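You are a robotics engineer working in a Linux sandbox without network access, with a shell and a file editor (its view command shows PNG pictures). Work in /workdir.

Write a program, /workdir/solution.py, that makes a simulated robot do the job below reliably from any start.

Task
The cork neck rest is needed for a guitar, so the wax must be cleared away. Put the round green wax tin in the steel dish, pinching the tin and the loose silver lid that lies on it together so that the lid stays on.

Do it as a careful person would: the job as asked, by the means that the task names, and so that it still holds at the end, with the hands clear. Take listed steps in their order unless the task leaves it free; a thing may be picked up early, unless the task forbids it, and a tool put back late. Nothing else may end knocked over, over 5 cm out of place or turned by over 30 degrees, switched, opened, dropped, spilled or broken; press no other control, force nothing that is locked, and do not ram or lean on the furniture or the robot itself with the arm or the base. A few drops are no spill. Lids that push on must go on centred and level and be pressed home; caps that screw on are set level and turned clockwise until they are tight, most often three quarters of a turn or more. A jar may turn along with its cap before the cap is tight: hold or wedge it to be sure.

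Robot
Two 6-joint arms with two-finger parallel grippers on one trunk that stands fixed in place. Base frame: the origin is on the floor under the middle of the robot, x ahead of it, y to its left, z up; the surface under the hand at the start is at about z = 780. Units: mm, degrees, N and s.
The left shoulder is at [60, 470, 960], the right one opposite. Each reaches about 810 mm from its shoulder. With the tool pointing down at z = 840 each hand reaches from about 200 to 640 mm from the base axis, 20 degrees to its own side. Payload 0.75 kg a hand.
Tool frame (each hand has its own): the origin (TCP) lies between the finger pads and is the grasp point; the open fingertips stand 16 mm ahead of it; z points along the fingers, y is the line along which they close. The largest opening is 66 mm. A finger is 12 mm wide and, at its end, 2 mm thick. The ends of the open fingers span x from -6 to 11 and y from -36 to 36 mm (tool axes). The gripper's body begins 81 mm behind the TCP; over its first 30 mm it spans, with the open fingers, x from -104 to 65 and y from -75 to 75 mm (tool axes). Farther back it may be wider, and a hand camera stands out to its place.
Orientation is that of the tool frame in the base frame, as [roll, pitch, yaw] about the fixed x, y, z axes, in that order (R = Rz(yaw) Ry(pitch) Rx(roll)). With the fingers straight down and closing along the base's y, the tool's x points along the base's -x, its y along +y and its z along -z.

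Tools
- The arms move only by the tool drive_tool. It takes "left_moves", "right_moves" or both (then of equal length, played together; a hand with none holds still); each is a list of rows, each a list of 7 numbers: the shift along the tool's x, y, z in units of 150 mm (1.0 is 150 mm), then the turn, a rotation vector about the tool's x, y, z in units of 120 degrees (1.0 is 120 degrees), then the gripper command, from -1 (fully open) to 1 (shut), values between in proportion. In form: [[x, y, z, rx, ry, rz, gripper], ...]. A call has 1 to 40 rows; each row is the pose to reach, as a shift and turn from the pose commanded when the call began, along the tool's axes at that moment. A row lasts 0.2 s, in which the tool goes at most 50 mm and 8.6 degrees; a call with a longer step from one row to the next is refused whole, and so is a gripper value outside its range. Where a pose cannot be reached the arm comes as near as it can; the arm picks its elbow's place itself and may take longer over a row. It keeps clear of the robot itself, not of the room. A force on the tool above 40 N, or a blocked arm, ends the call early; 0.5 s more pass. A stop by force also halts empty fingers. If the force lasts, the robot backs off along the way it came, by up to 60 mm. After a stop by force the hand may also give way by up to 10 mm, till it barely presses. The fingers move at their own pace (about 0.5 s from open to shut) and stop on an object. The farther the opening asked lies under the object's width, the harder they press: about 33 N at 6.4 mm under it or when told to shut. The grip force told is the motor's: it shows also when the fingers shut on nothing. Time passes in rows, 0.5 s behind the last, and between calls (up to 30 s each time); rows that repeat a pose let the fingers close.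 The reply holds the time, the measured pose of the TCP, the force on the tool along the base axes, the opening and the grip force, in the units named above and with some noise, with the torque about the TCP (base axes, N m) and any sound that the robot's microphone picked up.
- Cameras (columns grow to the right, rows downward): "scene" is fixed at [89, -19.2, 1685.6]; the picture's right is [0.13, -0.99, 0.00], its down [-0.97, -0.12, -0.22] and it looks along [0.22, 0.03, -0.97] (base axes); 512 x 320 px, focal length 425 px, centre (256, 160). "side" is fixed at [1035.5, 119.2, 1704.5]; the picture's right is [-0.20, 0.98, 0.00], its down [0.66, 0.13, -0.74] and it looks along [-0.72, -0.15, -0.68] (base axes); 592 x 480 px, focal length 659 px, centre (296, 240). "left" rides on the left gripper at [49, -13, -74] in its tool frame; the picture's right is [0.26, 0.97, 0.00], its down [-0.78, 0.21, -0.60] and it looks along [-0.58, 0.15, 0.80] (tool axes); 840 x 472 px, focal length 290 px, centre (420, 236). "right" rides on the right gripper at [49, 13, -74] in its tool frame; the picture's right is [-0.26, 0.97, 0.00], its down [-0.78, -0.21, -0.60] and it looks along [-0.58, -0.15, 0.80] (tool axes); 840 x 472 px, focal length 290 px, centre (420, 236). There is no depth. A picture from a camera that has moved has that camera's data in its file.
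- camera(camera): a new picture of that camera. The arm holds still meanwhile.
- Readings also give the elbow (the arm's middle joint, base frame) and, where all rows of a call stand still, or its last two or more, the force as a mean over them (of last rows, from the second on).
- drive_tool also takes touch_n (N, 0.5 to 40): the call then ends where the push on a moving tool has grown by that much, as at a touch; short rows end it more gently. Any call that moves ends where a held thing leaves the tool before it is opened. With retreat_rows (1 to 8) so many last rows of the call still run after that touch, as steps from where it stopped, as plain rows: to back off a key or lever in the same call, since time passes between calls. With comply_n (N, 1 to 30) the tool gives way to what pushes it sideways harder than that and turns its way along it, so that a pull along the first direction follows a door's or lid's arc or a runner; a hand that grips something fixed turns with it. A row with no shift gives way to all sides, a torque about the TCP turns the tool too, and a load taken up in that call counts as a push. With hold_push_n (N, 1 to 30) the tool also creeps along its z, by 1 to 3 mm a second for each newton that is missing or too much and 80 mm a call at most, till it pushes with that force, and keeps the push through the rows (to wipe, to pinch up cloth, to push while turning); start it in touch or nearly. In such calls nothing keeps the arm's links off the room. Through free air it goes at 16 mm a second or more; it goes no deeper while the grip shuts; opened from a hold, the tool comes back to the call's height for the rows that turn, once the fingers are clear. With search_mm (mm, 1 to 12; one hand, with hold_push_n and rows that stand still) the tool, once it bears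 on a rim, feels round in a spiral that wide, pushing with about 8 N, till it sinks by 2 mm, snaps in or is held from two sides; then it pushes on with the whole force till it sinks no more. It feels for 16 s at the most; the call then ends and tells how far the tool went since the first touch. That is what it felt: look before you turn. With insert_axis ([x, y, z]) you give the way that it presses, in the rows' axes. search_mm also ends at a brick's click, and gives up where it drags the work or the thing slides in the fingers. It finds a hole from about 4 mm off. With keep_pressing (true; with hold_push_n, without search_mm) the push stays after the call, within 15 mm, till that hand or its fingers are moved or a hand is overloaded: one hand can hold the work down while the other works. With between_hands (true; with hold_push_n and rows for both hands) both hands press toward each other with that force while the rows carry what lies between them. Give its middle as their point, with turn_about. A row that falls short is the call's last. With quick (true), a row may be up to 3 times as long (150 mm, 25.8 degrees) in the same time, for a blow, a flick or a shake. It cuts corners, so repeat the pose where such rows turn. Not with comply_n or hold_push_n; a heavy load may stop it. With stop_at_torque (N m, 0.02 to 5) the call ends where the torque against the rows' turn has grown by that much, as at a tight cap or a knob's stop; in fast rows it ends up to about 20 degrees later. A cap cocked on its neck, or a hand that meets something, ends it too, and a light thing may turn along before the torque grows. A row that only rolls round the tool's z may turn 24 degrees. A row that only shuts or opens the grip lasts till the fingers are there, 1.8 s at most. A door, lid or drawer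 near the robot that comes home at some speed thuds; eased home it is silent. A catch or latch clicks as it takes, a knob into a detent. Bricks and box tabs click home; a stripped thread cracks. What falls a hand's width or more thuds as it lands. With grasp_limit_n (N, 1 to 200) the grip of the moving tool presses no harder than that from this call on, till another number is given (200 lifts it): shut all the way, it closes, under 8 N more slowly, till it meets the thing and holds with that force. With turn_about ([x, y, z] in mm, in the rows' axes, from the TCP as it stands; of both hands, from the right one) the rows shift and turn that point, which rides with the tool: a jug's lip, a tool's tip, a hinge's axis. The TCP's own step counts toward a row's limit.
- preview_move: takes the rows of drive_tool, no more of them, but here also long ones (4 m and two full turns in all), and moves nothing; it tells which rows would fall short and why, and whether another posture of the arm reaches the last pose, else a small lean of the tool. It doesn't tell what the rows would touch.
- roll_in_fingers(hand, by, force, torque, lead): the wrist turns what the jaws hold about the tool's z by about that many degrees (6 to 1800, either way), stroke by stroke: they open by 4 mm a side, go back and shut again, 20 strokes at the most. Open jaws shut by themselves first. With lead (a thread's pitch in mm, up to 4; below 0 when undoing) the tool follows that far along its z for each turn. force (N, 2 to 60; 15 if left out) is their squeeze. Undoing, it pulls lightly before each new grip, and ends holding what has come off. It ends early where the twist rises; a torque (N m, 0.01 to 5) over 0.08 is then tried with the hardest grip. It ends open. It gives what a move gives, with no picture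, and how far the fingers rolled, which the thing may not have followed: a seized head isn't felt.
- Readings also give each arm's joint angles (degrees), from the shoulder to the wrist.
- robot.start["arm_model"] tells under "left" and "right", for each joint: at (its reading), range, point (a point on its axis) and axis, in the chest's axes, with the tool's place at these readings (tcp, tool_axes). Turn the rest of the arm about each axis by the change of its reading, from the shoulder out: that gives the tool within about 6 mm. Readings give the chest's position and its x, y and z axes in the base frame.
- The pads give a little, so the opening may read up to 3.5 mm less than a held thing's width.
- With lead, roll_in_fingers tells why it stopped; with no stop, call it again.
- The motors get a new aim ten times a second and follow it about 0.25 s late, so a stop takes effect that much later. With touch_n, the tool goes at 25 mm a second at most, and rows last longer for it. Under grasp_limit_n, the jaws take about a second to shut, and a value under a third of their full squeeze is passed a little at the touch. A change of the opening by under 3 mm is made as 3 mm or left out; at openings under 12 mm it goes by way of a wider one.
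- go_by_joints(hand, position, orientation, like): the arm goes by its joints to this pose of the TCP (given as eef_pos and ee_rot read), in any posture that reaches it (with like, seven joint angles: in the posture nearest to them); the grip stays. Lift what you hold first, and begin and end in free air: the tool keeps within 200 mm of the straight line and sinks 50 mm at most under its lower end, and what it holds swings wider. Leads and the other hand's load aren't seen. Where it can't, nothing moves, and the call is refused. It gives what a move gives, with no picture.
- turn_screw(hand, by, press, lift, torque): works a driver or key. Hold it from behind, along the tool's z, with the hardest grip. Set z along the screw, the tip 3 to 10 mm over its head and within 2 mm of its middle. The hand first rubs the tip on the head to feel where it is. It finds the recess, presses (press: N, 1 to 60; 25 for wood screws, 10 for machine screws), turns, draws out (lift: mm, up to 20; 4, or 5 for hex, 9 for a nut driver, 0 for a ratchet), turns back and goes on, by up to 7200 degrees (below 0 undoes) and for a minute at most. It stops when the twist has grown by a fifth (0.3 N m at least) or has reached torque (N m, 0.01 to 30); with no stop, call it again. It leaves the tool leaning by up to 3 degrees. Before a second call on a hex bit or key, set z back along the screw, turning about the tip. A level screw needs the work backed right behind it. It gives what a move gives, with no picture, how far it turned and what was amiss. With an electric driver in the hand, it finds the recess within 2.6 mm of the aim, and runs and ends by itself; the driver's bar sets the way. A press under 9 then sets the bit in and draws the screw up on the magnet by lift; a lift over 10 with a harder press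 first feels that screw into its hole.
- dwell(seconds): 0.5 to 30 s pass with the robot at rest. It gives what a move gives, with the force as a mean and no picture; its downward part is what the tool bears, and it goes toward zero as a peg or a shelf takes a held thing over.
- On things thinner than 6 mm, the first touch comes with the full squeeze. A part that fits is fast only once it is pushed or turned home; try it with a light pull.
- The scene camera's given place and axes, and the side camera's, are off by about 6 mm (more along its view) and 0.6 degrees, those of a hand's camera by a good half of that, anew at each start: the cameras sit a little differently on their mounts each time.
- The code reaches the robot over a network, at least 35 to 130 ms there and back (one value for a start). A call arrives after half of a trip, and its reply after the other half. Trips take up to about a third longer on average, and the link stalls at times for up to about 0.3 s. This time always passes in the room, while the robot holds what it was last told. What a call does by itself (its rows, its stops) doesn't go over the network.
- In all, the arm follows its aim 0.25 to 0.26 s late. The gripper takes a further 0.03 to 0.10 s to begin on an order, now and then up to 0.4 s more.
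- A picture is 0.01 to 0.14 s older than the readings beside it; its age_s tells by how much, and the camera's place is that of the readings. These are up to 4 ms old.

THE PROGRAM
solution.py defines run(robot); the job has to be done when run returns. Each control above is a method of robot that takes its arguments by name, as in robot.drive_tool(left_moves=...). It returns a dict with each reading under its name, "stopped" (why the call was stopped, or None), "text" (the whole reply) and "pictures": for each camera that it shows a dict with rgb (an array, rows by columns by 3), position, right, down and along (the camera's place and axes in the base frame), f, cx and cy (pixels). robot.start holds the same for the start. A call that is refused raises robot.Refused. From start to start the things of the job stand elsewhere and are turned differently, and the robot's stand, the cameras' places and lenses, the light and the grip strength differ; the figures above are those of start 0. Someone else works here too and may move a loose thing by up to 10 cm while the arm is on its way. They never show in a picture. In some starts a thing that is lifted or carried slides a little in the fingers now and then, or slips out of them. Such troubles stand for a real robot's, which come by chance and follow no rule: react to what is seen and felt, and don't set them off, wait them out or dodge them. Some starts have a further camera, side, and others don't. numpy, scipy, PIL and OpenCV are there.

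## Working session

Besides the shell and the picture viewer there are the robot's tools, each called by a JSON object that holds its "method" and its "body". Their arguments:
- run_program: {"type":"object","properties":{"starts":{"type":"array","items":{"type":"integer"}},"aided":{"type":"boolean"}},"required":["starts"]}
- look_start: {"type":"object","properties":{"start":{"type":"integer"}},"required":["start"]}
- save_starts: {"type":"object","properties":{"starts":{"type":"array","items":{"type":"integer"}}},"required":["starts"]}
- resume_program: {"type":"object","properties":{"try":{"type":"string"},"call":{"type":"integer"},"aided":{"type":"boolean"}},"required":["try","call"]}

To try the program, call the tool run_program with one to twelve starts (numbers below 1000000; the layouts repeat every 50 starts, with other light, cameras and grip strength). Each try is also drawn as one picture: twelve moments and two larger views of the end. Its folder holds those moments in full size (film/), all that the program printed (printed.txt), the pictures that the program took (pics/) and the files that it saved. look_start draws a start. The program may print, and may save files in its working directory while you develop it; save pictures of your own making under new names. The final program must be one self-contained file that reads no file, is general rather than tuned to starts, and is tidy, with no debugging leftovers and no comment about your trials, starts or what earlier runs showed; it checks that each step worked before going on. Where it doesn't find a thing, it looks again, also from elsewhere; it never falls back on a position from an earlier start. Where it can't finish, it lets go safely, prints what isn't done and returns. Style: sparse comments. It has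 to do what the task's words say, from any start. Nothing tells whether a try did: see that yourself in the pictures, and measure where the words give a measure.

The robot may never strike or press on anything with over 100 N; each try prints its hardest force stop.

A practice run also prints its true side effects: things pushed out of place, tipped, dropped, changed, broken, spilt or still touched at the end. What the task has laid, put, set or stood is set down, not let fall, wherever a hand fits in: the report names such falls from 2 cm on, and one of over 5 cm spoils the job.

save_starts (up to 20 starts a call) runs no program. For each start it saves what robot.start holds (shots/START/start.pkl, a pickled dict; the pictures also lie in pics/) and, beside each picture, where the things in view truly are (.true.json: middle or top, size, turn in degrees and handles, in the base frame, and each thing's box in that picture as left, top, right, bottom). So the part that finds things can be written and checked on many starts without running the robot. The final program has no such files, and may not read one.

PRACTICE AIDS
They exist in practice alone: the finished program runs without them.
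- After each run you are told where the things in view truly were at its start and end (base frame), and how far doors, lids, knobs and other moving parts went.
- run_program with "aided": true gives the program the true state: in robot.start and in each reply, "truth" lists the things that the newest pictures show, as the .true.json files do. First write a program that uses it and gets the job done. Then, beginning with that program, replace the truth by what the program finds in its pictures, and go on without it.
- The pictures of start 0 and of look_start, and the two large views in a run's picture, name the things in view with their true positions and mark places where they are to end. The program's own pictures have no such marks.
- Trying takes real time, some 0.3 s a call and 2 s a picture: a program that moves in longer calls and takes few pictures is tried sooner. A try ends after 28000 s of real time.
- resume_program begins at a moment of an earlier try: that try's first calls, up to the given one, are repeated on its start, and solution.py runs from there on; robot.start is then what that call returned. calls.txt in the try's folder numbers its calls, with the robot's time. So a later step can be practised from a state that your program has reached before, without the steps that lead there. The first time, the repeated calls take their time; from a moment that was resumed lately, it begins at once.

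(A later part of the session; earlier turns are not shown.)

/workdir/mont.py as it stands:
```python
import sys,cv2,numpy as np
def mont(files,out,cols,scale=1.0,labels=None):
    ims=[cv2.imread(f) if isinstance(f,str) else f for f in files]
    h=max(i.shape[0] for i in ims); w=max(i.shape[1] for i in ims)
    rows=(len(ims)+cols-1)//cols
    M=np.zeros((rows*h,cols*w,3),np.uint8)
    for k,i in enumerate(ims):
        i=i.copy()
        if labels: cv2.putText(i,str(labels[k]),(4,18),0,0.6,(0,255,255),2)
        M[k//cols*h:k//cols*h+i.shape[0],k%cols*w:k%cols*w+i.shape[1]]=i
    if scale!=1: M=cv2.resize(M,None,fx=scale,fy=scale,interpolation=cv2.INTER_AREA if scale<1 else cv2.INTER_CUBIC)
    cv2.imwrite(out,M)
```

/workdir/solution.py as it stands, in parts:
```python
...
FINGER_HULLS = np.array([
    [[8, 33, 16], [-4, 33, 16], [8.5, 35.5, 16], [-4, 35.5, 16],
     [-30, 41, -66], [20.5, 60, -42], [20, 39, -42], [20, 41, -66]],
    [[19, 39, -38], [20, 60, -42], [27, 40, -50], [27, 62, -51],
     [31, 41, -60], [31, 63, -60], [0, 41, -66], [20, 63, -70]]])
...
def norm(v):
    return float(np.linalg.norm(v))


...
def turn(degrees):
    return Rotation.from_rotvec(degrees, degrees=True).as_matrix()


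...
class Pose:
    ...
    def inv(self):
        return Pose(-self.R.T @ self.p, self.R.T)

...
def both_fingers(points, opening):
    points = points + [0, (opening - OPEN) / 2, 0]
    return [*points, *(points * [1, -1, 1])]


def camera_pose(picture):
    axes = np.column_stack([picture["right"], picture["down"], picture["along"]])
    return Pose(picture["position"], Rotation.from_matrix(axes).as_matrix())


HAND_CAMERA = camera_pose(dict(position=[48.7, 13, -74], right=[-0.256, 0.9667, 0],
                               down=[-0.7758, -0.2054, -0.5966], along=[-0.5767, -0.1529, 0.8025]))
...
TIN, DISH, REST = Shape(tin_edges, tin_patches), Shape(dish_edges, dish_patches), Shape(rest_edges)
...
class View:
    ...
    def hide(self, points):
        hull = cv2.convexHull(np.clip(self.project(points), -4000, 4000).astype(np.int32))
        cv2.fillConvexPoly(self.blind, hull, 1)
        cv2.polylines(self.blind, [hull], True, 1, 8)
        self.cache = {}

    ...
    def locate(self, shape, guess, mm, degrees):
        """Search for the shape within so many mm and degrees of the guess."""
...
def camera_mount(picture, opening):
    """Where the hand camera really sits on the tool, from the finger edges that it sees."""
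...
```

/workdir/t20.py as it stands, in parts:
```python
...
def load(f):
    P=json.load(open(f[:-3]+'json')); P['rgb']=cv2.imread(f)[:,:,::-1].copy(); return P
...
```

{"method": "run_program", "body": {"starts": [60,61,62,63,64,65,66,67,68,69,70,71]}}

```text
start 60: the program ran to its end; ended at 81 s after 38 calls; force stops 0; side effects: none; picture: runs/018_start60/film.png
truly, at the start (base frame, mm): open wax tin middle [450.0, 50.0, 874.0], turned -90.0 degrees; steel parts dish middle [505.0, -133.0, 801.0], turned -155.0 degrees; wax tin lid middle [450.0, 50.0, 884.0], turned -90.0 degrees; cork neck rest middle [450.0, 50.0, 822.0], turned -90.0 degrees
truly, at the end (base frame, mm): open wax tin middle [522.0, -133.0, 805.0], turned -97.0 degrees; steel parts dish middle [505.0, -133.0, 801.0], turned -155.0 degrees; wax tin lid middle [522.0, -133.0, 815.0], turned -97.0 degrees; cork neck rest middle [450.0, 50.0, 822.0], turned -90.0 degrees; loose string post middle [739.0, -224.0, 783.0], turned -151.0 degrees; loose string post middle [751.0, -209.0, 783.0], turned -175.0 degrees; loose string post middle [758.0, -182.0, 783.0], turned -176.0 degrees; loose string post middle [755.0, -225.0, 783.0], turned -128.0 degrees; loose string post middle [766.0, -163.0, 783.0], turned 167.0 degrees; loose string post middle [767.0, -174.0, 783.0], turned 172.0 degrees; loose string post middle [769.0, -201.0, 783.0], turned 174.0 degrees; loose string post middle [769.0, -220.0, 783.0], turned -123.0 degrees; loose string post middle [777.0, -195.0, 783.0], turned 177.0 degrees; loose string post middle [779.0, -187.0, 783.0], turned -179.0 degrees; polishing cloth middle [640.0, 530.0, 787.0], its own corners [[552.0, 583.0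, 783.0], [571.0, 448.0, 786.0], [729.0, 466.0, 787.0], [708.0, 615.0, 784.0]], 95% lying open; worm peg middle [797.0, -92.0, 783.0], turned 38.0 degrees
Done: the tin lies in the dish with its lid on.

start 61: the program ran to its end; ended at 86 s after 38 calls; force stops 0; side effects: none; picture: runs/018_start61/film.png
truly, at the start (base frame, mm): open wax tin middle [450.0, 100.0, 874.0], turned -90.0 degrees; steel parts dish middle [355.0, -75.0, 801.0], turned -114.0 degrees; wax tin lid middle [450.0, 100.0, 884.0], turned -90.0 degrees; cork neck rest middle [450.0, 100.0, 822.0], turned -90.0 degrees
truly, at the end (base frame, mm): open wax tin middle [349.0, -59.0, 805.0], turned 9.0 degrees; steel parts dish middle [355.0, -75.0, 801.0], turned -114.0 degrees; wax tin lid middle [350.0, -60.0, 815.0], turned 9.0 degrees; cork neck rest middle [450.0, 100.0, 822.0], turned -90.0 degrees; polishing cloth middle [640.0, 580.0, 787.0], its own corners [[552.0, 633.0, 783.0], [571.0, 498.0, 786.0], [729.0, 517.0, 787.0], [708.0, 665.0, 784.0]], 95% lying open; loose string post middle [739.0, -174.0, 783.0], turned -151.0 degrees; loose string post middle [751.0, -158.0, 783.0], turned -175.0 degrees; loose string post middle [758.0, -132.0, 783.0], turned -176.0 degrees; loose string post middle [756.0, -174.0, 783.0], turned -128.0 degrees; loose string post middle [766.0, -113.0, 783.0], turned 167.0 degrees; loose string post middle [767.0, -124.0, 783.0], turned 172.0 degrees; loose string post middle [769.0, -151.0, 783.0], turned 174.0 degrees; loose string post middle [769.0, -170.0, 783.0], turned -123.0 degrees; red guitar A-string tuning key middle [715.0, -383.0, 845.0], turned to 0.0 degrees (shut 0.0, open 360.0); red guitar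 low E-string tuning key middle [693.0, -414.0, 850.0], turned to 0.0 degrees (shut 0.0, open 360.0); loose string post middle [779.0, -137.0, 783.0], turned -179.0 degrees
truly, parts that move: red guitar A-string tuning key turns from 0 (shut) to 360 (open) degrees: 0 at the start, 0 to 0 on the way, 0 at the end; red guitar low E-string tuning key turns from 0 (shut) to 360 (open) degrees: 0 at the start, 0 to 0 on the way, 0 at the end; red guitar D-string tuning key turns from 0 (shut) to 360 (open) degrees: 0 at the start, 0 to 0 on the way, 0 at the end
Done: the tin lies in the dish with its lid on.

start 62: the program ran to its end; ended at 93 s after 44 calls; force stops 0; side effects: none; picture: runs/018_start62/film.png
truly, at the start (base frame, mm): open wax tin middle [450.0, 100.0, 874.0], turned -90.0 degrees; steel parts dish middle [425.0, -81.0, 801.0], turned 117.0 degrees; wax tin lid middle [450.0, 100.0, 884.0], turned -90.0 degrees; cork neck rest middle [450.0, 100.0, 822.0], turned -90.0 degrees
truly, at the end (base frame, mm): open wax tin middle [442.0, -77.0, 805.0], turned -94.0 degrees; steel parts dish middle [425.0, -81.0, 801.0], turned 117.0 degrees; wax tin lid middle [442.0, -77.0, 815.0], turned -94.0 degrees; cork neck rest middle [450.0, 100.0, 822.0], turned -90.0 degrees; polishing cloth middle [640.0, 580.0, 787.0], its own corners [[552.0, 633.0, 783.0], [571.0, 498.0, 786.0], [729.0, 517.0, 787.0], [708.0, 665.0, 784.0]], 95% lying open; loose string post middle [739.0, -174.0, 783.0], turned -151.0 degrees; loose string post middle [758.0, -132.0, 783.0], turned -176.0 degrees; loose string post middle [756.0, -174.0, 783.0], turned -128.0 degrees; loose string post middle [766.0, -113.0, 783.0], turned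 167.0 degrees; loose string post middle [767.0, -124.0, 783.0], turned 172.0 degrees; loose string post middle [769.0, -151.0, 783.0], turned 174.0 degrees
truly, parts that move: red guitar A-string tuning key turns from 0 (shut) to 360 (open) degrees: 0 at the start, 0 to 0 on the way, 0 at the end; red guitar D-string tuning key turns from 0 (shut) to 360 (open) degrees: 0 at the start, 0 to 0 on the way, 0 at the end; red guitar low E-string tuning key turns from 0 (shut) to 360 (open) degrees: 0 at the start, 0 to 0 on the way, 0 at the end
Done: the tin lies in the dish with its lid on.

start 63: the program ran to its end; ended at 87 s after 39 calls; force stops 0; side effects: none; picture: runs/018_start63/film.png
truly, at the start (base frame, mm): open wax tin middle [450.0, 100.0, 874.0], turned -90.0 degrees; steel parts dish middle [581.0, -85.0, 801.0], turned 165.0 degrees; wax tin lid middle [450.0, 100.0, 884.0], turned -90.0 degrees; cork neck rest middle [450.0, 100.0, 822.0], turned -90.0 degrees
truly, at the end (base frame, mm): open wax tin middle [598.0, -82.0, 805.0], turned -96.0 degrees; steel parts dish middle [581.0, -85.0, 801.0], turned 165.0 degrees; wax tin lid middle [597.0, -82.0, 815.0], turned -96.0 degrees; cork neck rest middle [450.0, 100.0, 822.0], turned -90.0 degrees; loose string post middle [739.0, -174.0, 783.0], turned -151.0 degrees; loose string post middle [751.0, -159.0, 783.0], turned -175.0 degrees; loose string post middle [758.0, -132.0, 783.0], turned -176.0 degrees; loose string post middle [766.0, -113.0, 783.0], turned 167.0 degrees; loose string post middle [755.0, -175.0, 783.0], turned -128.0 degrees; loose string post middle [767.0, -124.0, 783.0], turned 172.0 degrees; loose string post middle [769.0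, -151.0, 783.0], turned 174.0 degrees; loose string post middle [769.0, -170.0, 783.0], turned -123.0 degrees; loose string post middle [777.0, -145.0, 783.0], turned 177.0 degrees; loose string post middle [779.0, -137.0, 783.0], turned -179.0 degrees; loose string post middle [776.0, -193.0, 783.0], turned -178.0 degrees; worm peg middle [797.0, -42.0, 783.0], turned 38.0 degrees
Done: the tin lies in the dish with its lid on.

start 64: the program ran to its end; ended at 99 s after 45 calls; force stops 0; side effects: none; picture: runs/018_start64/film.png
truly, at the start (base frame, mm): open wax tin middle [400.0, 50.0, 874.0], turned -90.0 degrees; steel parts dish middle [294.0, -118.0, 801.0], turned -102.0 degrees; wax tin lid middle [400.0, 50.0, 884.0], turned -90.0 degrees; cork neck rest middle [400.0, 50.0, 822.0], turned -90.0 degrees; loose string post middle [689.0, -224.0, 783.0], turned -151.0 degrees; loose string post middle [701.0, -209.0, 783.0], turned -175.0 degrees; loose string post middle [708.0, -182.0, 783.0], turned -176.0 degrees; loose string post middle [705.0, -225.0, 783.0], turned -128.0 degrees
truly, at the end (base frame, mm): open wax tin middle [287.0, -102.0, 805.0], turned 14.0 degrees; steel parts dish middle [294.0, -118.0, 801.0], turned -102.0 degrees; wax tin lid middle [287.0, -103.0, 815.0], turned 14.0 degrees; cork neck rest middle [400.0, 50.0, 822.0], turned -90.0 degrees; polishing cloth middle [590.0, 530.0, 787.0], its own corners [[502.0, 583.0, 783.0], [521.0, 448.0, 786.0], [679.0, 466.0, 787.0], [658.0, 615.0, 784.0]], 95% lying open; loose string post middle [689.0, -224.0, 783.0], turned -151.0 degrees; loose string post middle [701.0, -209.0, 783.0], turned -175.0 degrees; loose string post middle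 [708.0, -182.0, 783.0], turned -176.0 degrees; loose string post middle [705.0, -225.0, 783.0], turned -128.0 degrees; loose string post middle [719.0, -201.0, 783.0], turned 174.0 degrees; loose string post middle [719.0, -220.0, 783.0], turned -123.0 degrees
truly, parts that move: red guitar A-string tuning key turns from 0 (shut) to 360 (open) degrees: 0 at the start, 0 to 0 on the way, 0 at the end; red guitar D-string tuning key turns from 0 (shut) to 360 (open) degrees: 0 at the start, 0 to 0 on the way, 0 at the end
Done: the tin lies in the dish with its lid on.

start 65: the program ran to its end; ended at 85 s after 37 calls; force stops 0; side effects: none; picture: runs/018_start65/film.png
truly, at the start (base frame, mm): open wax tin middle [500.0, 100.0, 874.0], turned -90.0 degrees; steel parts dish middle [425.0, -55.0, 801.0], turned -177.0 degrees; wax tin lid middle [500.0, 100.0, 884.0], turned -90.0 degrees; cork neck rest middle [500.0, 100.0, 822.0], turned -90.0 degrees
truly, at the end (base frame, mm): open wax tin middle [442.0, -51.0, 805.0], turned -86.0 degrees; steel parts dish middle [425.0, -55.0, 801.0], turned -176.0 degrees; wax tin lid middle [442.0, -51.0, 815.0], turned -86.0 degrees; cork neck rest middle [500.0, 100.0, 822.0], turned -90.0 degrees; polishing cloth middle [690.0, 580.0, 787.0], its own corners [[602.0, 633.0, 783.0], [621.0, 498.0, 786.0], [779.0, 516.0, 787.0], [758.0, 665.0, 784.0]], 95% lying open
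Done: the tin lies in the dish with its lid on.

start 66: the program ran to its end; ended at 94 s after 39 calls; force stops 0; side effects: none; picture: runs/018_start66/film.png
truly, at the start (base frame, mm): open wax tin middle [400.0, 100.0, 874.0], turned -90.0 degrees; steel parts dish middle [305.0, -86.0, 801.0], turned -78.0 degrees; wax tin lid middle [400.0, 100.0, 884.0], turned -90.0 degrees; cork neck rest middle [400.0, 100.0, 822.0], turned -90.0 degrees
truly, at the end (base frame, mm): open wax tin middle [300.0, -70.0, 805.0], turned 9.0 degrees; steel parts dish middle [305.0, -86.0, 801.0], turned -78.0 degrees; wax tin lid middle [300.0, -70.0, 815.0], turned 9.0 degrees; cork neck rest middle [400.0, 100.0, 822.0], turned -90.0 degrees; polishing cloth middle [590.0, 580.0, 787.0], its own corners [[502.0, 633.0, 783.0], [521.0, 498.0, 786.0], [679.0, 516.0, 787.0], [658.0, 665.0, 784.0]], 95% lying open; loose string post middle [701.0, -159.0, 783.0], turned -175.0 degrees; loose string post middle [708.0, -132.0, 783.0], turned -176.0 degrees; loose string post middle [716.0, -113.0, 783.0], turned 167.0 degrees; loose string post middle [717.0, -124.0, 783.0], turned 172.0 degrees; loose string post middle [719.0, -151.0, 783.0], turned 174.0 degrees; loose string post middle [719.0, -170.0, 783.0], turned -123.0 degrees; loose string post middle [727.0, -145.0, 783.0], turned 177.0 degrees; loose string post middle [729.0, -137.0, 783.0], turned -179.0 degrees
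truly, parts that move: red guitar A-string tuning key turns from 0 (shut) to 360 (open) degrees: 0 at the start, 0 to 0 on the way, 0 at the end; red guitar low E-string tuning key turns from 0 (shut) to 360 (open) degrees: 0 at the start, 0 to 0 on the way, 0 at the end; low E tuner turns from -1 (shut) to 1 (open) degrees: -0 at the start, -0 to -0 on the way, -0 at the end
Done: the tin lies in the dish with its lid on.

start 67: the program ran to its end; ended at 96 s after 42 calls; force stops 0; side effects: none; picture: runs/018_start67/film.png
truly, at the start (base frame, mm): open wax tin middle [400.0, 50.0, 874.0], turned -90.0 degrees; steel parts dish middle [470.0, -146.0, 801.0], turned -19.0 degrees; wax tin lid middle [400.0, 50.0, 884.0], turned -90.0 degrees; cork neck rest middle [400.0, 50.0, 822.0], turned -90.0 degrees; red guitar A-string tuning key middle [665.0, -433.0, 845.0], turned to 0.0 degrees (shut 0.0, open 360.0); loose string post middle [689.0, -224.0, 783.0], turned -151.0 degrees; red guitar D-string tuning key middle [687.0, -402.0, 839.0], turned to 0.0 degrees (shut 0.0, open 360.0); loose string post middle [701.0, -209.0, 783.0], turned -175.0 degrees; loose string post middle [705.0, -225.0, 783.0], turned -128.0 degrees
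truly, at the end (base frame, mm): open wax tin middle [487.0, -142.0, 805.0], turned -84.0 degrees; steel parts dish middle [470.0, -146.0, 801.0], turned -19.0 degrees; wax tin lid middle [486.0, -142.0, 815.0], turned -84.0 degrees; cork neck rest middle [400.0, 50.0, 822.0], turned -90.0 degrees; loose string post middle [689.0, -224.0, 783.0], turned -151.0 degrees; loose string post middle [701.0, -209.0, 783.0], turned -175.0 degrees; loose string post middle [708.0, -182.0, 783.0], turned -176.0 degrees; loose string post middle [705.0, -225.0, 783.0], turned -128.0 degrees; loose string post middle [716.0, -163.0, 783.0], turned 167.0 degrees; loose string post middle [717.0, -174.0, 783.0], turned 172.0 degrees; loose string post middle [719.0, -201.0, 783.0], turned 174.0 degrees; loose string post middle [719.0, -220.0, 783.0], turned -123.0 degrees; polishing cloth middle [590.0, 530.0, 787.0], its own corners [[502.0, 583.0, 783.0], [521.0, 448.0, 786.0], [679.0, 466.0, 787.0], [658.0, 615.0, 784.0]], 95% lying open; loose string post middle [727.0, -195.0, 783.0], turned 177.0 degrees; loose string post middle [729.0, -187.0, 783.0], turned -179.0 degrees; loose string post middle [726.0, -243.0, 783.0], turned -178.0 degrees
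truly, parts that move: red guitar A-string tuning key turns from 0 (shut) to 360 (open) degrees: 0 at the start, 0 to 0 on the way, 0 at the end; red guitar D-string tuning key turns from 0 (shut) to 360 (open) degrees: 0 at the start, 0 to 0 on the way, 0 at the end; red guitar low E-string tuning key turns from 0 (shut) to 360 (open) degrees: 0 at the start, 0 to 0 on the way, 0 at the end; A tuner turns from -1 (shut) to 1 (open) degrees: -0 at the start, -0 to -0 on the way, -0 at the end; low E tuner turns from -1 (shut) to 1 (open) degrees: -0 at the start, -0 to -0 on the way, -0 at the end
Done: the tin lies in the dish with its lid on.

start 68: the program ran to its end; ended at 86 s after 39 calls; force stops 0; side effects: none; picture: runs/018_start68/film.png
truly, at the start (base frame, mm): open wax tin middle [450.0, 100.0, 874.0], turned -90.0 degrees; steel parts dish middle [464.0, -93.0, 801.0], turned 19.0 degrees; wax tin lid middle [450.0, 100.0, 884.0], turned -90.0 degrees; cork neck rest middle [450.0, 100.0, 822.0], turned -90.0 degrees
truly, at the end (base frame, mm): open wax tin middle [481.0, -90.0, 805.0], turned -93.0 degrees; steel parts dish middle [464.0, -93.0, 801.0], turned 19.0 degrees; wax tin lid middle [480.0, -90.0, 815.0], turned -93.0 degrees; cork neck rest middle [450.0, 100.0, 822.0], turned -90.0 degrees; loose string post middle [739.0, -174.0, 783.0], turned -151.0 degrees; loose string post middle [751.0, -159.0, 783.0], turned -175.0 degrees; loose string post middle [758.0, -132.0, 783.0], turned -176.0 degrees; loose string post middle [755.0, -175.0, 783.0], turned -128.0 degrees; loose string post middle [766.0, -113.0, 783.0], turned 167.0 degrees; loose string post middle [767.0, -124.0, 783.0],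 turned 172.0 degrees; polishing cloth middle [640.0, 580.0, 787.0], its own corners [[552.0, 633.0, 783.0], [571.0, 498.0, 786.0], [729.0, 516.0, 787.0], [708.0, 665.0, 784.0]], 95% lying open; loose string post middle [769.0, -151.0, 783.0], turned 174.0 degrees; loose string post middle [769.0, -170.0, 783.0], turned -123.0 degrees; loose string post middle [777.0, -145.0, 783.0], turned 177.0 degrees; loose string post middle [779.0, -137.0, 783.0], turned -179.0 degrees; loose string post middle [776.0, -193.0, 783.0], turned -178.0 degrees
Done: the tin lies in the dish with its lid on.

start 69: the program ran to its end; ended at 86 s after 40 calls; force stops 0; side effects: none; picture: runs/018_start69/film.png
truly, at the start (base frame, mm): open wax tin middle [450.0, 100.0, 874.0], turned -90.0 degrees; steel parts dish middle [544.0, -69.0, 801.0], turned 49.0 degrees; wax tin lid middle [450.0, 100.0, 884.0], turned -90.0 degrees; cork neck rest middle [450.0, 100.0, 822.0], turned -90.0 degrees
truly, at the end (base frame, mm): open wax tin middle [561.0, -67.0, 805.0], turned -94.0 degrees; steel parts dish middle [544.0, -69.0, 801.0], turned 49.0 degrees; wax tin lid middle [561.0, -67.0, 815.0], turned -94.0 degrees; cork neck rest middle [450.0, 100.0, 822.0], turned -90.0 degrees; loose string post middle [739.0, -174.0, 783.0], turned -151.0 degrees; loose string post middle [751.0, -158.0, 783.0], turned -175.0 degrees; loose string post middle [758.0, -132.0, 783.0], turned -176.0 degrees; loose string post middle [766.0, -113.0, 783.0], turned 167.0 degrees; loose string post middle [767.0, -124.0, 783.0], turned 172.0 degrees; loose string post middle [756.0, -174.0, 783.0], turned -128.0 degrees; loose string post middle [769.0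, -151.0, 783.0], turned 174.0 degrees; loose string post middle [777.0, -145.0, 783.0], turned 177.0 degrees; loose string post middle [779.0, -137.0, 783.0], turned -179.0 degrees; worm peg middle [797.0, -42.0, 783.0], turned 38.0 degrees; old guitar string middle [801.0, -73.0, 781.0]; loose string post middle [749.0, -281.0, 783.0], turned -164.0 degrees
truly, parts that move: red guitar D-string tuning key turns from 0 (shut) to 360 (open) degrees: 0 at the start, 0 to 0 on the way, 0 at the end; red guitar A-string tuning key turns from 0 (shut) to 360 (open) degrees: 0 at the start, 0 to 0 on the way, 0 at the end; red guitar low E-string tuning key turns from 0 (shut) to 360 (open) degrees: 0 at the start, 0 to 0 on the way, 0 at the end; A tuner turns from -1 (shut) to 1 (open) degrees: -0 at the start, -0 to -0 on the way, -0 at the end
Done: the tin lies in the dish with its lid on.

start 70: the program ran to its end; ended at 85 s after 37 calls; force stops 0; side effects: none; picture: runs/018_start70/film.png
truly, at the start (base frame, mm): open wax tin middle [500.0, 50.0, 874.0], turned -90.0 degrees; steel parts dish middle [473.0, -147.0, 801.0], turned 75.0 degrees; wax tin lid middle [500.0, 50.0, 884.0], turned -90.0 degrees; cork neck rest middle [500.0, 50.0, 822.0], turned -90.0 degrees; polishing cloth middle [690.0, 530.0, 787.0], its own corners [[602.0, 583.0, 783.0], [621.0, 448.0, 786.0], [779.0, 466.0, 787.0], [758.0, 615.0, 784.0]], 95% lying open
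truly, at the end (base frame, mm): open wax tin middle [490.0, -146.0, 805.0], turned -91.0 degrees; steel parts dish middle [473.0, -147.0, 801.0], turned 75.0 degrees; wax tin lid middle [490.0, -146.0, 815.0], turned -91.0 degrees; cork neck rest middle [500.0, 50.0, 822.0], turned -90.0 degrees; loose string post middle [789.0, -224.0, 783.0], turned -151.0 degrees; loose string post middle [801.0, -209.0, 783.0], turned -175.0 degrees; loose string post middle [808.0, -182.0, 783.0], turned -176.0 degrees; polishing cloth middle [690.0, 530.0, 787.0], its own corners [[602.0, 583.0, 783.0], [621.0, 448.0, 786.0], [779.0, 466.0, 787.0], [758.0, 615.0, 784.0]], 95% lying open; loose string post middle [805.0, -225.0, 783.0], turned -128.0 degrees; loose string post middle [816.0, -163.0, 783.0], turned 167.0 degrees; loose string post middle [817.0, -174.0, 783.0], turned 172.0 degrees; loose string post middle [819.0, -201.0, 783.0], turned 174.0 degrees; loose string post middle [819.0, -220.0, 783.0], turned -123.0 degrees; loose string post middle [827.0, -195.0, 783.0], turned 177.0 degrees; loose string post middle [829.0, -187.0, 783.0], turned -179.0 degrees
Done: the tin lies in the dish with its lid on.

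start 71: the program ran to its end; ended at 83 s after 36 calls; force stops 0; side effects: none; picture: runs/018_start71/film.png
truly, at the start (base frame, mm): open wax tin middle [500.0, 100.0, 874.0], turned -90.0 degrees; steel parts dish middle [424.0, -82.0, 801.0], turned -25.0 degrees; wax tin lid middle [500.0, 100.0, 884.0], turned -90.0 degrees; cork neck rest middle [500.0, 100.0, 822.0], turned -90.0 degrees
truly, at the end (base frame, mm): open wax tin middle [441.0, -78.0, 805.0], turned -88.0 degrees; steel parts dish middle [424.0, -82.0, 801.0], turned -25.0 degrees; wax tin lid middle [441.0, -78.0, 815.0], turned -88.0 degrees; cork neck rest middle [500.0, 100.0, 822.0], turned -90.0 degrees; polishing cloth middle [690.0, 580.0, 787.0], its own corners [[602.0, 633.0, 783.0], [621.0, 498.0, 786.0], [779.0, 516.0, 787.0], [758.0, 665.0, 784.0]], 95% lying open
Done: the tin lies in the dish with its lid on.
```

```bash
cd /workdir && md5sum solution.py
```

```text
2b4927ff5a116cc737c8a8b9a364e815  solution.py
```

{"method": "run_program", "body": {"starts": [40,41,42,43,44,45,46,47,48,49]}}

```text
start 40: the program ran to its end; ended at 80 s after 42 calls; force stops 0; side effects: none; picture: runs/019_start40/film.png
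truly, at the start (base frame, mm): open wax tin middle [450.0, 100.0, 874.0], turned -90.0 degrees; steel parts dish middle [398.0, -112.0, 801.0], turned 21.0 degrees; wax tin lid middle [450.0, 100.0, 884.0], turned -90.0 degrees; cork neck rest middle [450.0, 100.0, 822.0], turned -90.0 degrees
truly, at the end (base frame, mm): open wax tin middle [414.0, -106.0, 805.0], turned -90.0 degrees; steel parts dish middle [398.0, -112.0, 801.0], turned 21.0 degrees; wax tin lid middle [414.0, -106.0, 815.0], turned -90.0 degrees; cork neck rest middle [450.0, 100.0, 822.0], turned -90.0 degrees; polishing cloth middle [640.0, 580.0, 787.0], its own corners [[552.0, 633.0, 783.0], [571.0, 498.0, 786.0], [729.0, 517.0, 787.0], [708.0, 665.0, 784.0]], 95% lying open; loose string post middle [739.0, -174.0, 783.0], turned -151.0 degrees; loose string post middle [751.0, -158.0, 783.0], turned -175.0 degrees
Done: the tin lies in the dish with its lid on.

start 41: the program ran to its end; ended at 82 s after 38 calls; force stops 0; side effects: none; picture: runs/019_start41/film.png
truly, at the start (base frame, mm): open wax tin middle [450.0, 100.0, 874.0], turned -90.0 degrees; steel parts dish middle [530.0, -101.0, 801.0], turned 0.0 degrees; wax tin lid middle [450.0, 100.0, 884.0], turned -90.0 degrees; cork neck rest middle [450.0, 100.0, 822.0], turned -90.0 degrees
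truly, at the end (base frame, mm): open wax tin middle [546.0, -97.0, 805.0], turned -95.0 degrees; steel parts dish middle [530.0, -101.0, 801.0], turned 0.0 degrees; wax tin lid middle [546.0, -97.0, 815.0], turned -95.0 degrees; cork neck rest middle [450.0, 100.0, 822.0], turned -90.0 degrees; loose string post middle [739.0, -174.0, 783.0], turned -151.0 degrees; loose string post middle [751.0, -158.0, 783.0], turned -175.0 degrees; loose string post middle [758.0, -132.0, 783.0], turned -176.0 degrees; loose string post middle [756.0, -174.0, 783.0], turned -128.0 degrees; loose string post middle [766.0, -113.0, 783.0], turned 167.0 degrees; loose string post middle [767.0, -124.0, 783.0], turned 172.0 degrees; loose string post middle [769.0, -151.0, 783.0], turned 174.0 degrees; loose string post middle [769.0, -170.0, 783.0], turned -123.0 degrees; loose string post middle [777.0, -145.0, 783.0], turned 177.0 degrees; loose string post middle [779.0, -137.0, 783.0], turned -179.0 degrees; loose string post middle [776.0, -193.0, 783.0], turned -178.0 degrees; worm peg middle [797.0, -42.0, 783.0], turned 38.0 degrees
Done: the tin lies in the dish with its lid on.

start 42: the program ran to its end; ended at 80 s after 39 calls; force stops 0; side effects: none; picture: runs/019_start42/film.png
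truly, at the start (base frame, mm): open wax tin middle [500.0, 100.0, 874.0], turned -90.0 degrees; steel parts dish middle [521.0, -83.0, 801.0], turned 8.0 degrees; wax tin lid middle [500.0, 100.0, 884.0], turned -90.0 degrees; cork neck rest middle [500.0, 100.0, 822.0], turned -90.0 degrees
truly, at the end (base frame, mm): open wax tin middle [538.0, -80.0, 805.0], turned -93.0 degrees; steel parts dish middle [521.0, -83.0, 801.0], turned 9.0 degrees; wax tin lid middle [537.0, -80.0, 815.0], turned -93.0 degrees; cork neck rest middle [500.0, 100.0, 822.0], turned -90.0 degrees; loose string post middle [789.0, -174.0, 783.0], turned -151.0 degrees; loose string post middle [801.0, -159.0, 783.0], turned -175.0 degrees; loose string post middle [808.0, -132.0, 783.0], turned -176.0 degrees; loose string post middle [805.0, -175.0, 783.0], turned -128.0 degrees; loose string post middle [816.0, -113.0, 783.0], turned 167.0 degrees; loose string post middle [817.0, -124.0, 783.0], turned 172.0 degrees; loose string post middle [819.0, -151.0, 783.0], turned 174.0 degrees; loose string post middle [819.0, -170.0, 783.0], turned -123.0 degrees; loose string post middle [827.0, -145.0, 783.0], turned 177.0 degrees; loose string post middle [829.0, -137.0, 783.0], turned -179.0 degrees; loose string post middle [826.0, -193.0, 783.0], turned -178.0 degrees; worm peg middle [847.0, -42.0, 783.0], turned 38.0 degrees
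Done: the tin lies in the dish with its lid on.

start 43: the program ran to its end; ended at 95 s after 47 calls; force stops 0; side effects: none; picture: runs/019_start43/film.png
truly, at the start (base frame, mm): open wax tin middle [450.0, 50.0, 874.0], turned -90.0 degrees; steel parts dish middle [365.0, -154.0, 801.0], turned -138.0 degrees; wax tin lid middle [450.0, 50.0, 884.0], turned -90.0 degrees; cork neck rest middle [450.0, 50.0, 822.0], turned -90.0 degrees
truly, at the end (base frame, mm): open wax tin middle [381.0, -149.0, 805.0], turned -91.0 degrees; steel parts dish middle [365.0, -153.0, 801.0], turned -137.0 degrees; wax tin lid middle [381.0, -149.0, 815.0], turned -91.0 degrees; cork neck rest middle [450.0, 50.0, 822.0], turned -90.0 degrees; polishing cloth middle [640.0, 530.0, 787.0], its own corners [[552.0, 583.0, 783.0], [571.0, 448.0, 786.0], [729.0, 466.0, 787.0], [708.0, 615.0, 784.0]], 95% lying open
Done: the tin lies in the dish with its lid on.

start 44: the program ran to its end; ended at 86 s after 39 calls; force stops 0; side effects: none; picture: runs/019_start44/film.png
truly, at the start (base frame, mm): open wax tin middle [500.0, 50.0, 874.0], turned -90.0 degrees; steel parts dish middle [449.0, -144.0, 801.0], turned 17.0 degrees; wax tin lid middle [500.0, 50.0, 884.0], turned -90.0 degrees; cork neck rest middle [500.0, 50.0, 822.0], turned -90.0 degrees; polishing cloth middle [690.0, 530.0, 787.0], its own corners [[602.0, 583.0, 783.0], [621.0, 448.0, 786.0], [779.0, 466.0, 787.0], [758.0, 615.0, 784.0]], 95% lying open
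truly, at the end (base frame, mm): open wax tin middle [465.0, -140.0, 805.0], turned -90.0 degrees; steel parts dish middle [449.0, -144.0, 801.0], turned 17.0 degrees; wax tin lid middle [465.0, -140.0, 815.0], turned -90.0 degrees; cork neck rest middle [500.0, 50.0, 822.0], turned -90.0 degrees; polishing cloth middle [690.0, 530.0, 787.0], its own corners [[602.0, 583.0, 783.0], [621.0, 448.0, 786.0], [779.0, 466.0, 787.0], [758.0, 615.0, 784.0]], 95% lying open; loose string post middle [789.0, -224.0, 783.0], turned -151.0 degrees; loose string post middle [801.0, -209.0, 783.0], turned -175.0 degrees
truly, parts that move: red guitar A-string tuning key turns from 0 (shut) to 360 (open) degrees: 0 at the start, 0 to 0 on the way, 0 at the end; red guitar low E-string tuning key turns from 0 (shut) to 360 (open) degrees: 0 at the start, 0 to 0 on the way, 0 at the end
Done: the tin lies in the dish with its lid on.

start 45: the program ran to its end; ended at 85 s after 38 calls; force stops 0; side effects: none; picture: runs/019_start45/film.png
truly, at the start (base frame, mm): open wax tin middle [450.0, 100.0, 874.0], turned -90.0 degrees; steel parts dish middle [595.0, -128.0, 801.0], turned 87.0 degrees; wax tin lid middle [450.0, 100.0, 884.0], turned -90.0 degrees; cork neck rest middle [450.0, 100.0, 822.0], turned -90.0 degrees
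truly, at the end (base frame, mm): open wax tin middle [612.0, -126.0, 805.0], turned -99.0 degrees; steel parts dish middle [595.0, -128.0, 801.0], turned 87.0 degrees; wax tin lid middle [612.0, -126.0, 815.0], turned -99.0 degrees; string offcut middle [706.0, -72.0, 780.0], turned -160.0 degrees; loose string post middle [739.0, -174.0, 783.0], turned -151.0 degrees; loose string post middle [751.0, -159.0, 783.0], turned -175.0 degrees; loose string post middle [758.0, -132.0, 783.0], turned -176.0 degrees; loose string post middle [755.0, -175.0, 783.0], turned -128.0 degrees; loose string post middle [766.0, -113.0, 783.0], turned 167.0 degrees; loose string post middle [767.0, -124.0, 783.0], turned 172.0 degrees; cork neck rest middle [450.0, 100.0, 822.0], turned -90.0 degrees; loose string post middle [769.0, -151.0, 783.0], turned 174.0 degrees; loose string post middle [769.0, -170.0, 783.0], turned -123.0 degrees; loose string post middle [777.0, -145.0, 783.0], turned 177.0 degrees; loose string post middle [779.0, -137.0, 783.0], turned -179.0 degrees; loose string post middle [776.0, -193.0, 783.0], turned -178.0 degrees
Done: the tin lies in the dish with its lid on.

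start 46: the program ran to its end; ended at 88 s after 44 calls; force stops 0; side effects: none; picture: runs/019_start46/film.png
truly, at the start (base frame, mm): open wax tin middle [450.0, 100.0, 874.0], turned -90.0 degrees; steel parts dish middle [526.0, -120.0, 801.0], turned -170.0 degrees; wax tin lid middle [450.0, 100.0, 884.0], turned -90.0 degrees; cork neck rest middle [450.0, 100.0, 822.0], turned -90.0 degrees
truly, at the end (base frame, mm): open wax tin middle [543.0, -118.0, 805.0], turned -91.0 degrees; steel parts dish middle [526.0, -120.0, 801.0], turned -170.0 degrees; wax tin lid middle [542.0, -118.0, 815.0], turned -91.0 degrees; cork neck rest middle [450.0, 100.0, 822.0], turned -90.0 degrees; loose string post middle [739.0, -174.0, 783.0], turned -151.0 degrees; loose string post middle [751.0, -158.0, 783.0], turned -175.0 degrees; loose string post middle [758.0, -132.0, 783.0], turned -176.0 degrees; loose string post middle [756.0, -174.0, 783.0], turned -128.0 degrees; loose string post middle [766.0, -113.0, 783.0], turned 167.0 degrees; loose string post middle [767.0, -124.0, 783.0], turned 172.0 degrees; loose string post middle [769.0, -151.0, 783.0], turned 174.0 degrees; loose string post middle [769.0, -170.0, 783.0], turned -123.0 degrees; loose string post middle [777.0, -145.0, 783.0], turned 177.0 degrees; loose string post middle [779.0, -137.0, 783.0], turned -179.0 degrees; loose string post middle [776.0, -193.0, 783.0], turned -178.0 degrees; loose string post middle [749.0, -281.0, 783.0], turned -164.0 degrees
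Done: the tin lies in the dish with its lid on.

start 47: the program ran to its end; ended at 84 s after 43 calls; force stops 0; side effects: none; picture: runs/019_start47/film.png
truly, at the start (base frame, mm): open wax tin middle [500.0, 100.0, 874.0], turned -90.0 degrees; steel parts dish middle [617.0, -60.0, 801.0], turned -100.0 degrees; wax tin lid middle [500.0, 100.0, 884.0], turned -90.0 degrees; cork neck rest middle [500.0, 100.0, 822.0], turned -90.0 degrees
truly, at the end (base frame, mm): open wax tin middle [633.0, -57.0, 805.0], turned -94.0 degrees; steel parts dish middle [617.0, -60.0, 801.0], turned -100.0 degrees; wax tin lid middle [633.0, -57.0, 815.0], turned -94.0 degrees; cork neck rest middle [500.0, 100.0, 822.0], turned -90.0 degrees; loose string post middle [789.0, -174.0, 783.0], turned -151.0 degrees; loose string post middle [808.0, -132.0, 783.0], turned -176.0 degrees; loose string post middle [801.0, -158.0, 783.0], turned -175.0 degrees; loose string post middle [816.0, -113.0, 783.0], turned 167.0 degrees; loose string post middle [817.0, -124.0, 783.0], turned 172.0 degrees; loose string post middle [806.0, -174.0, 783.0], turned -128.0 degrees; loose string post middle [819.0, -151.0, 783.0], turned 174.0 degrees; loose string post middle [829.0, -137.0, 783.0], turned -179.0 degrees; loose string post middle [827.0, -145.0, 783.0], turned 177.0 degrees; loose string post middle [819.0, -170.0, 783.0], turned -123.0 degrees; worm peg middle [847.0, -42.0, 783.0], turned 38.0 degrees; old guitar string middle [851.0, -73.0, 781.0]
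truly, parts that move: red guitar D-string tuning key turns from 0 (shut) to 360 (open) degrees: 0 at the start, 0 to 0 on the way, 0 at the end; red guitar A-string tuning key turns from 0 (shut) to 360 (open) degrees: 0 at the start, 0 to 0 on the way, 0 at the end
Done: the tin lies in the dish with its lid on.

start 48: the program ran to its end; ended at 95 s after 48 calls; force stops 0; side effects: none; picture: runs/019_start48/film.png
truly, at the start (base frame, mm): open wax tin middle [500.0, 100.0, 874.0], turned -90.0 degrees; steel parts dish middle [413.0, -69.0, 801.0], turned 169.0 degrees; wax tin lid middle [500.0, 100.0, 884.0], turned -90.0 degrees; cork neck rest middle [500.0, 100.0, 822.0], turned -90.0 degrees
truly, at the end (base frame, mm): open wax tin middle [429.0, -65.0, 805.0], turned -81.0 degrees; steel parts dish middle [413.0, -69.0, 801.0], turned 169.0 degrees; wax tin lid middle [429.0, -65.0, 815.0], turned -81.0 degrees; cork neck rest middle [500.0, 100.0, 822.0], turned -90.0 degrees; polishing cloth middle [690.0, 580.0, 787.0], its own corners [[602.0, 633.0, 783.0], [621.0, 498.0, 786.0], [779.0, 516.0, 787.0], [758.0, 665.0, 784.0]], 95% lying open
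Done: the tin lies in the dish with its lid on.

start 49: the program ran to its end; ended at 75 s after 35 calls; force stops 0; side effects: none; picture: runs/019_start49/film.png
truly, at the start (base frame, mm): open wax tin middle [450.0, 50.0, 874.0], turned -90.0 degrees; steel parts dish middle [419.0, -170.0, 801.0], turned -177.0 degrees; wax tin lid middle [450.0, 50.0, 884.0], turned -90.0 degrees; cork neck rest middle [450.0, 50.0, 822.0], turned -90.0 degrees; polishing cloth middle [640.0, 530.0, 787.0], its own corners [[552.0, 583.0, 783.0], [571.0, 448.0, 786.0], [729.0, 467.0, 787.0], [708.0, 615.0, 784.0]], 95% lying open
truly, at the end (base frame, mm): open wax tin middle [436.0, -168.0, 805.0], turned -103.0 degrees; steel parts dish middle [419.0, -170.0, 801.0], turned -177.0 degrees; wax tin lid middle [436.0, -168.0, 815.0], turned -103.0 degrees; cork neck rest middle [450.0, 50.0, 822.0], turned -90.0 degrees; polishing cloth middle [640.0, 530.0, 787.0], its own corners [[552.0, 583.0, 783.0], [571.0, 448.0, 786.0], [729.0, 467.0, 787.0], [708.0, 615.0, 784.0]], 95% lying open; loose string post middle [739.0, -224.0, 783.0], turned -151.0 degrees; loose string post middle [751.0, -208.0, 783.0], turned -175.0 degrees; loose string post middle [758.0, -182.0, 783.0], turned -176.0 degrees; loose string post middle [756.0, -224.0, 783.0], turned -128.0 degrees; loose string post middle [766.0, -163.0, 783.0], turned 167.0 degrees; loose string post middle [767.0, -174.0, 783.0], turned 172.0 degrees; loose string post middle [769.0, -201.0, 783.0], turned 174.0 degrees
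truly, parts that move: red guitar A-string tuning key turns from 0 (shut) to 360 (open) degrees: 0 at the start, 0 to 0 on the way, 0 at the end; red guitar low E-string tuning key turns from 0 (shut) to 360 (open) degrees: 0 at the start, 0 to 0 on the way, 0 at the end; red guitar D-string tuning key turns from 0 (shut) to 360 (open) degrees: 0 at the start, 0 to 0 on the way, 0 at the end
Done: the tin lies in the dish with its lid on.
```

```bash
cd /workdir && cat > t23.py <<'E'
import json, glob, numpy as np, cv2
from solution import *
from mont import mont
ends=[]
for k in range(40,50):
    fs=[f for f in sorted(glob.glob(f'runs/019_start{k}/pics/*_right.json')) if '/000_' not in f]
    def pic(f):
        j=json.load(open(f)); j['rgb']=cv2.imread(f[:-4]+'png')[:,:,::-1]; return j
    ps=[pic(f) for f in fs]; tools=[camera_pose(p)@HAND_CAMERA.inv() for p in ps]
    mount=camera_mount(ps[0],66).pose
    z=[t.p[2] for t in tools]
    low=next(i for i,a in enumerate(z) if a<905); hover=next(i for i in range(low,len(z)) if z[i]>925)
    held=Pose([1,-2,43],turn([-101.6,0,0])); out=[]
    for i in (hover-1,len(ps)-5):
        v=View(ps[i],tools[i]@mount)
        for h in both_fingers(FINGER_HULLS,19.5): v.hide(tools[i](h))
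        f=v.locate(TIN,tools[i]@held,12,8); out.append(((tools[i].inv()@f.pose).p,f.quality))
    print(k,np.round(out[0][0],1),np.round(out[1][0],1),'slide',round(norm(out[1][0]-out[0][0]),1),'q',round(out[0][1],2),round(out[1][1],2))
    ends.append(ps[-1]['rgb'][:300,150:600,::-1].copy())
mont(ends,'pics/e1.png',4,0.7,list(range(40,50)))
E
python t23.py; md5sum solution.py
```

```text
40 [ 0.9 -1.3 44. ] [ 2.5 -4.2 39.2] slide 5.8 q 0.74 0.76
41 [ 0.4 -2.3 42. ] [ 0.5 -2.8 42. ] slide 0.5 q 0.75 0.74
42 [ 1.4 -1.6 43. ] [ 1.5 -2.1 43.1] slide 0.4 q 0.77 0.75
43 [ 0.8 -0.9 43.3] [ 2.7 -3.6 38.6] slide 5.8 q 0.7 0.75
44 [ 1.5 -1.1 43.5] [ 1.4 -1.6 43.7] slide 0.6 q 0.75 0.78
45 [ 1.3 -1.5 44. ] [ 2.  -2.6 42.9] slide 1.7 q 0.7 0.76
46 [ 2.4 -1.  43.8] [ 3.  -3.8 39. ] slide 5.6 q 0.7 0.8
47 [ 0.7 -2.5 41.4] [ 0.7 -2.8 41.3] slide 0.4 q 0.78 0.77
48 [ 2.3 -2.  43.4] [ 2.4 -2.1 43.3] slide 0.1 q 0.71 0.75
49 [-0.4 -1.8 42.4] [-0.6 -2.2 42.8] slide 0.6 q 0.67 0.77
2b4927ff5a116cc737c8a8b9a364e815  solution.py
```

View /workdir/pics/e1.png

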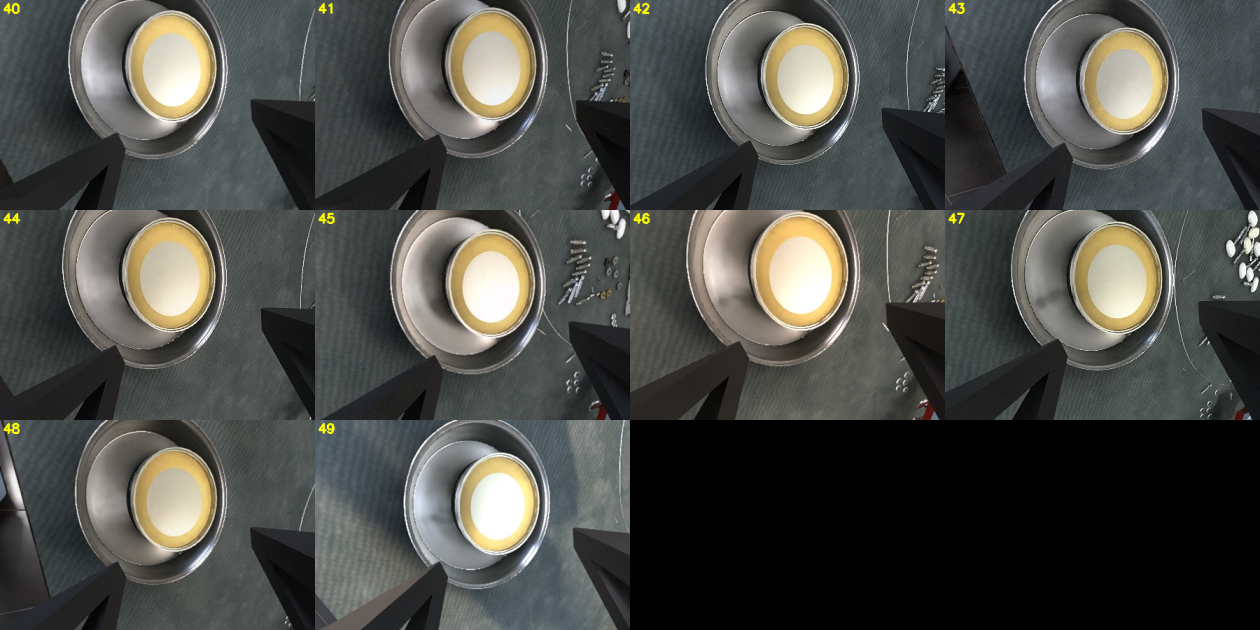

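View /workdir/runs/019_start43/film.png

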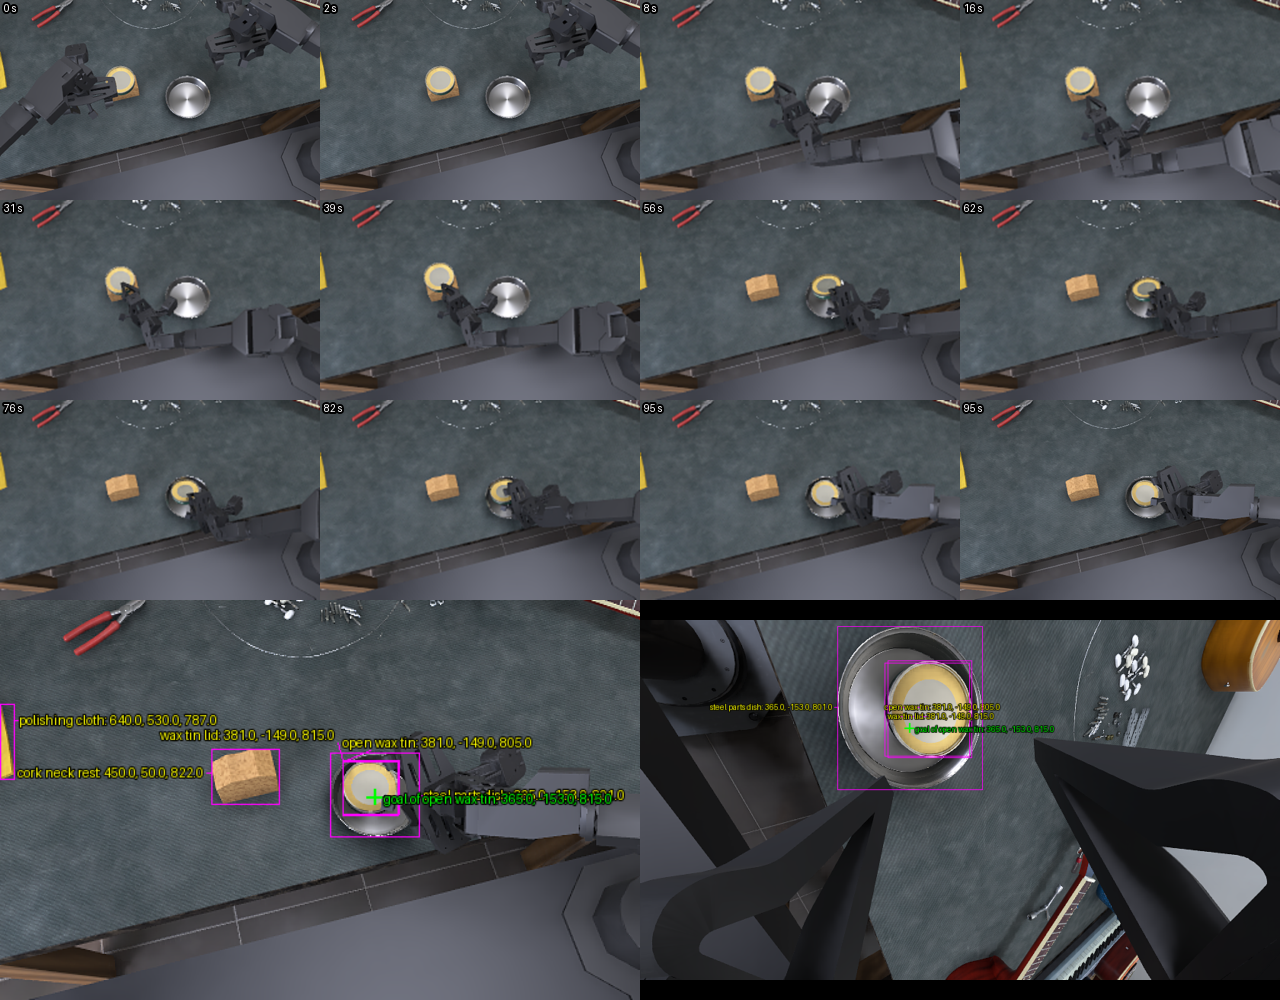

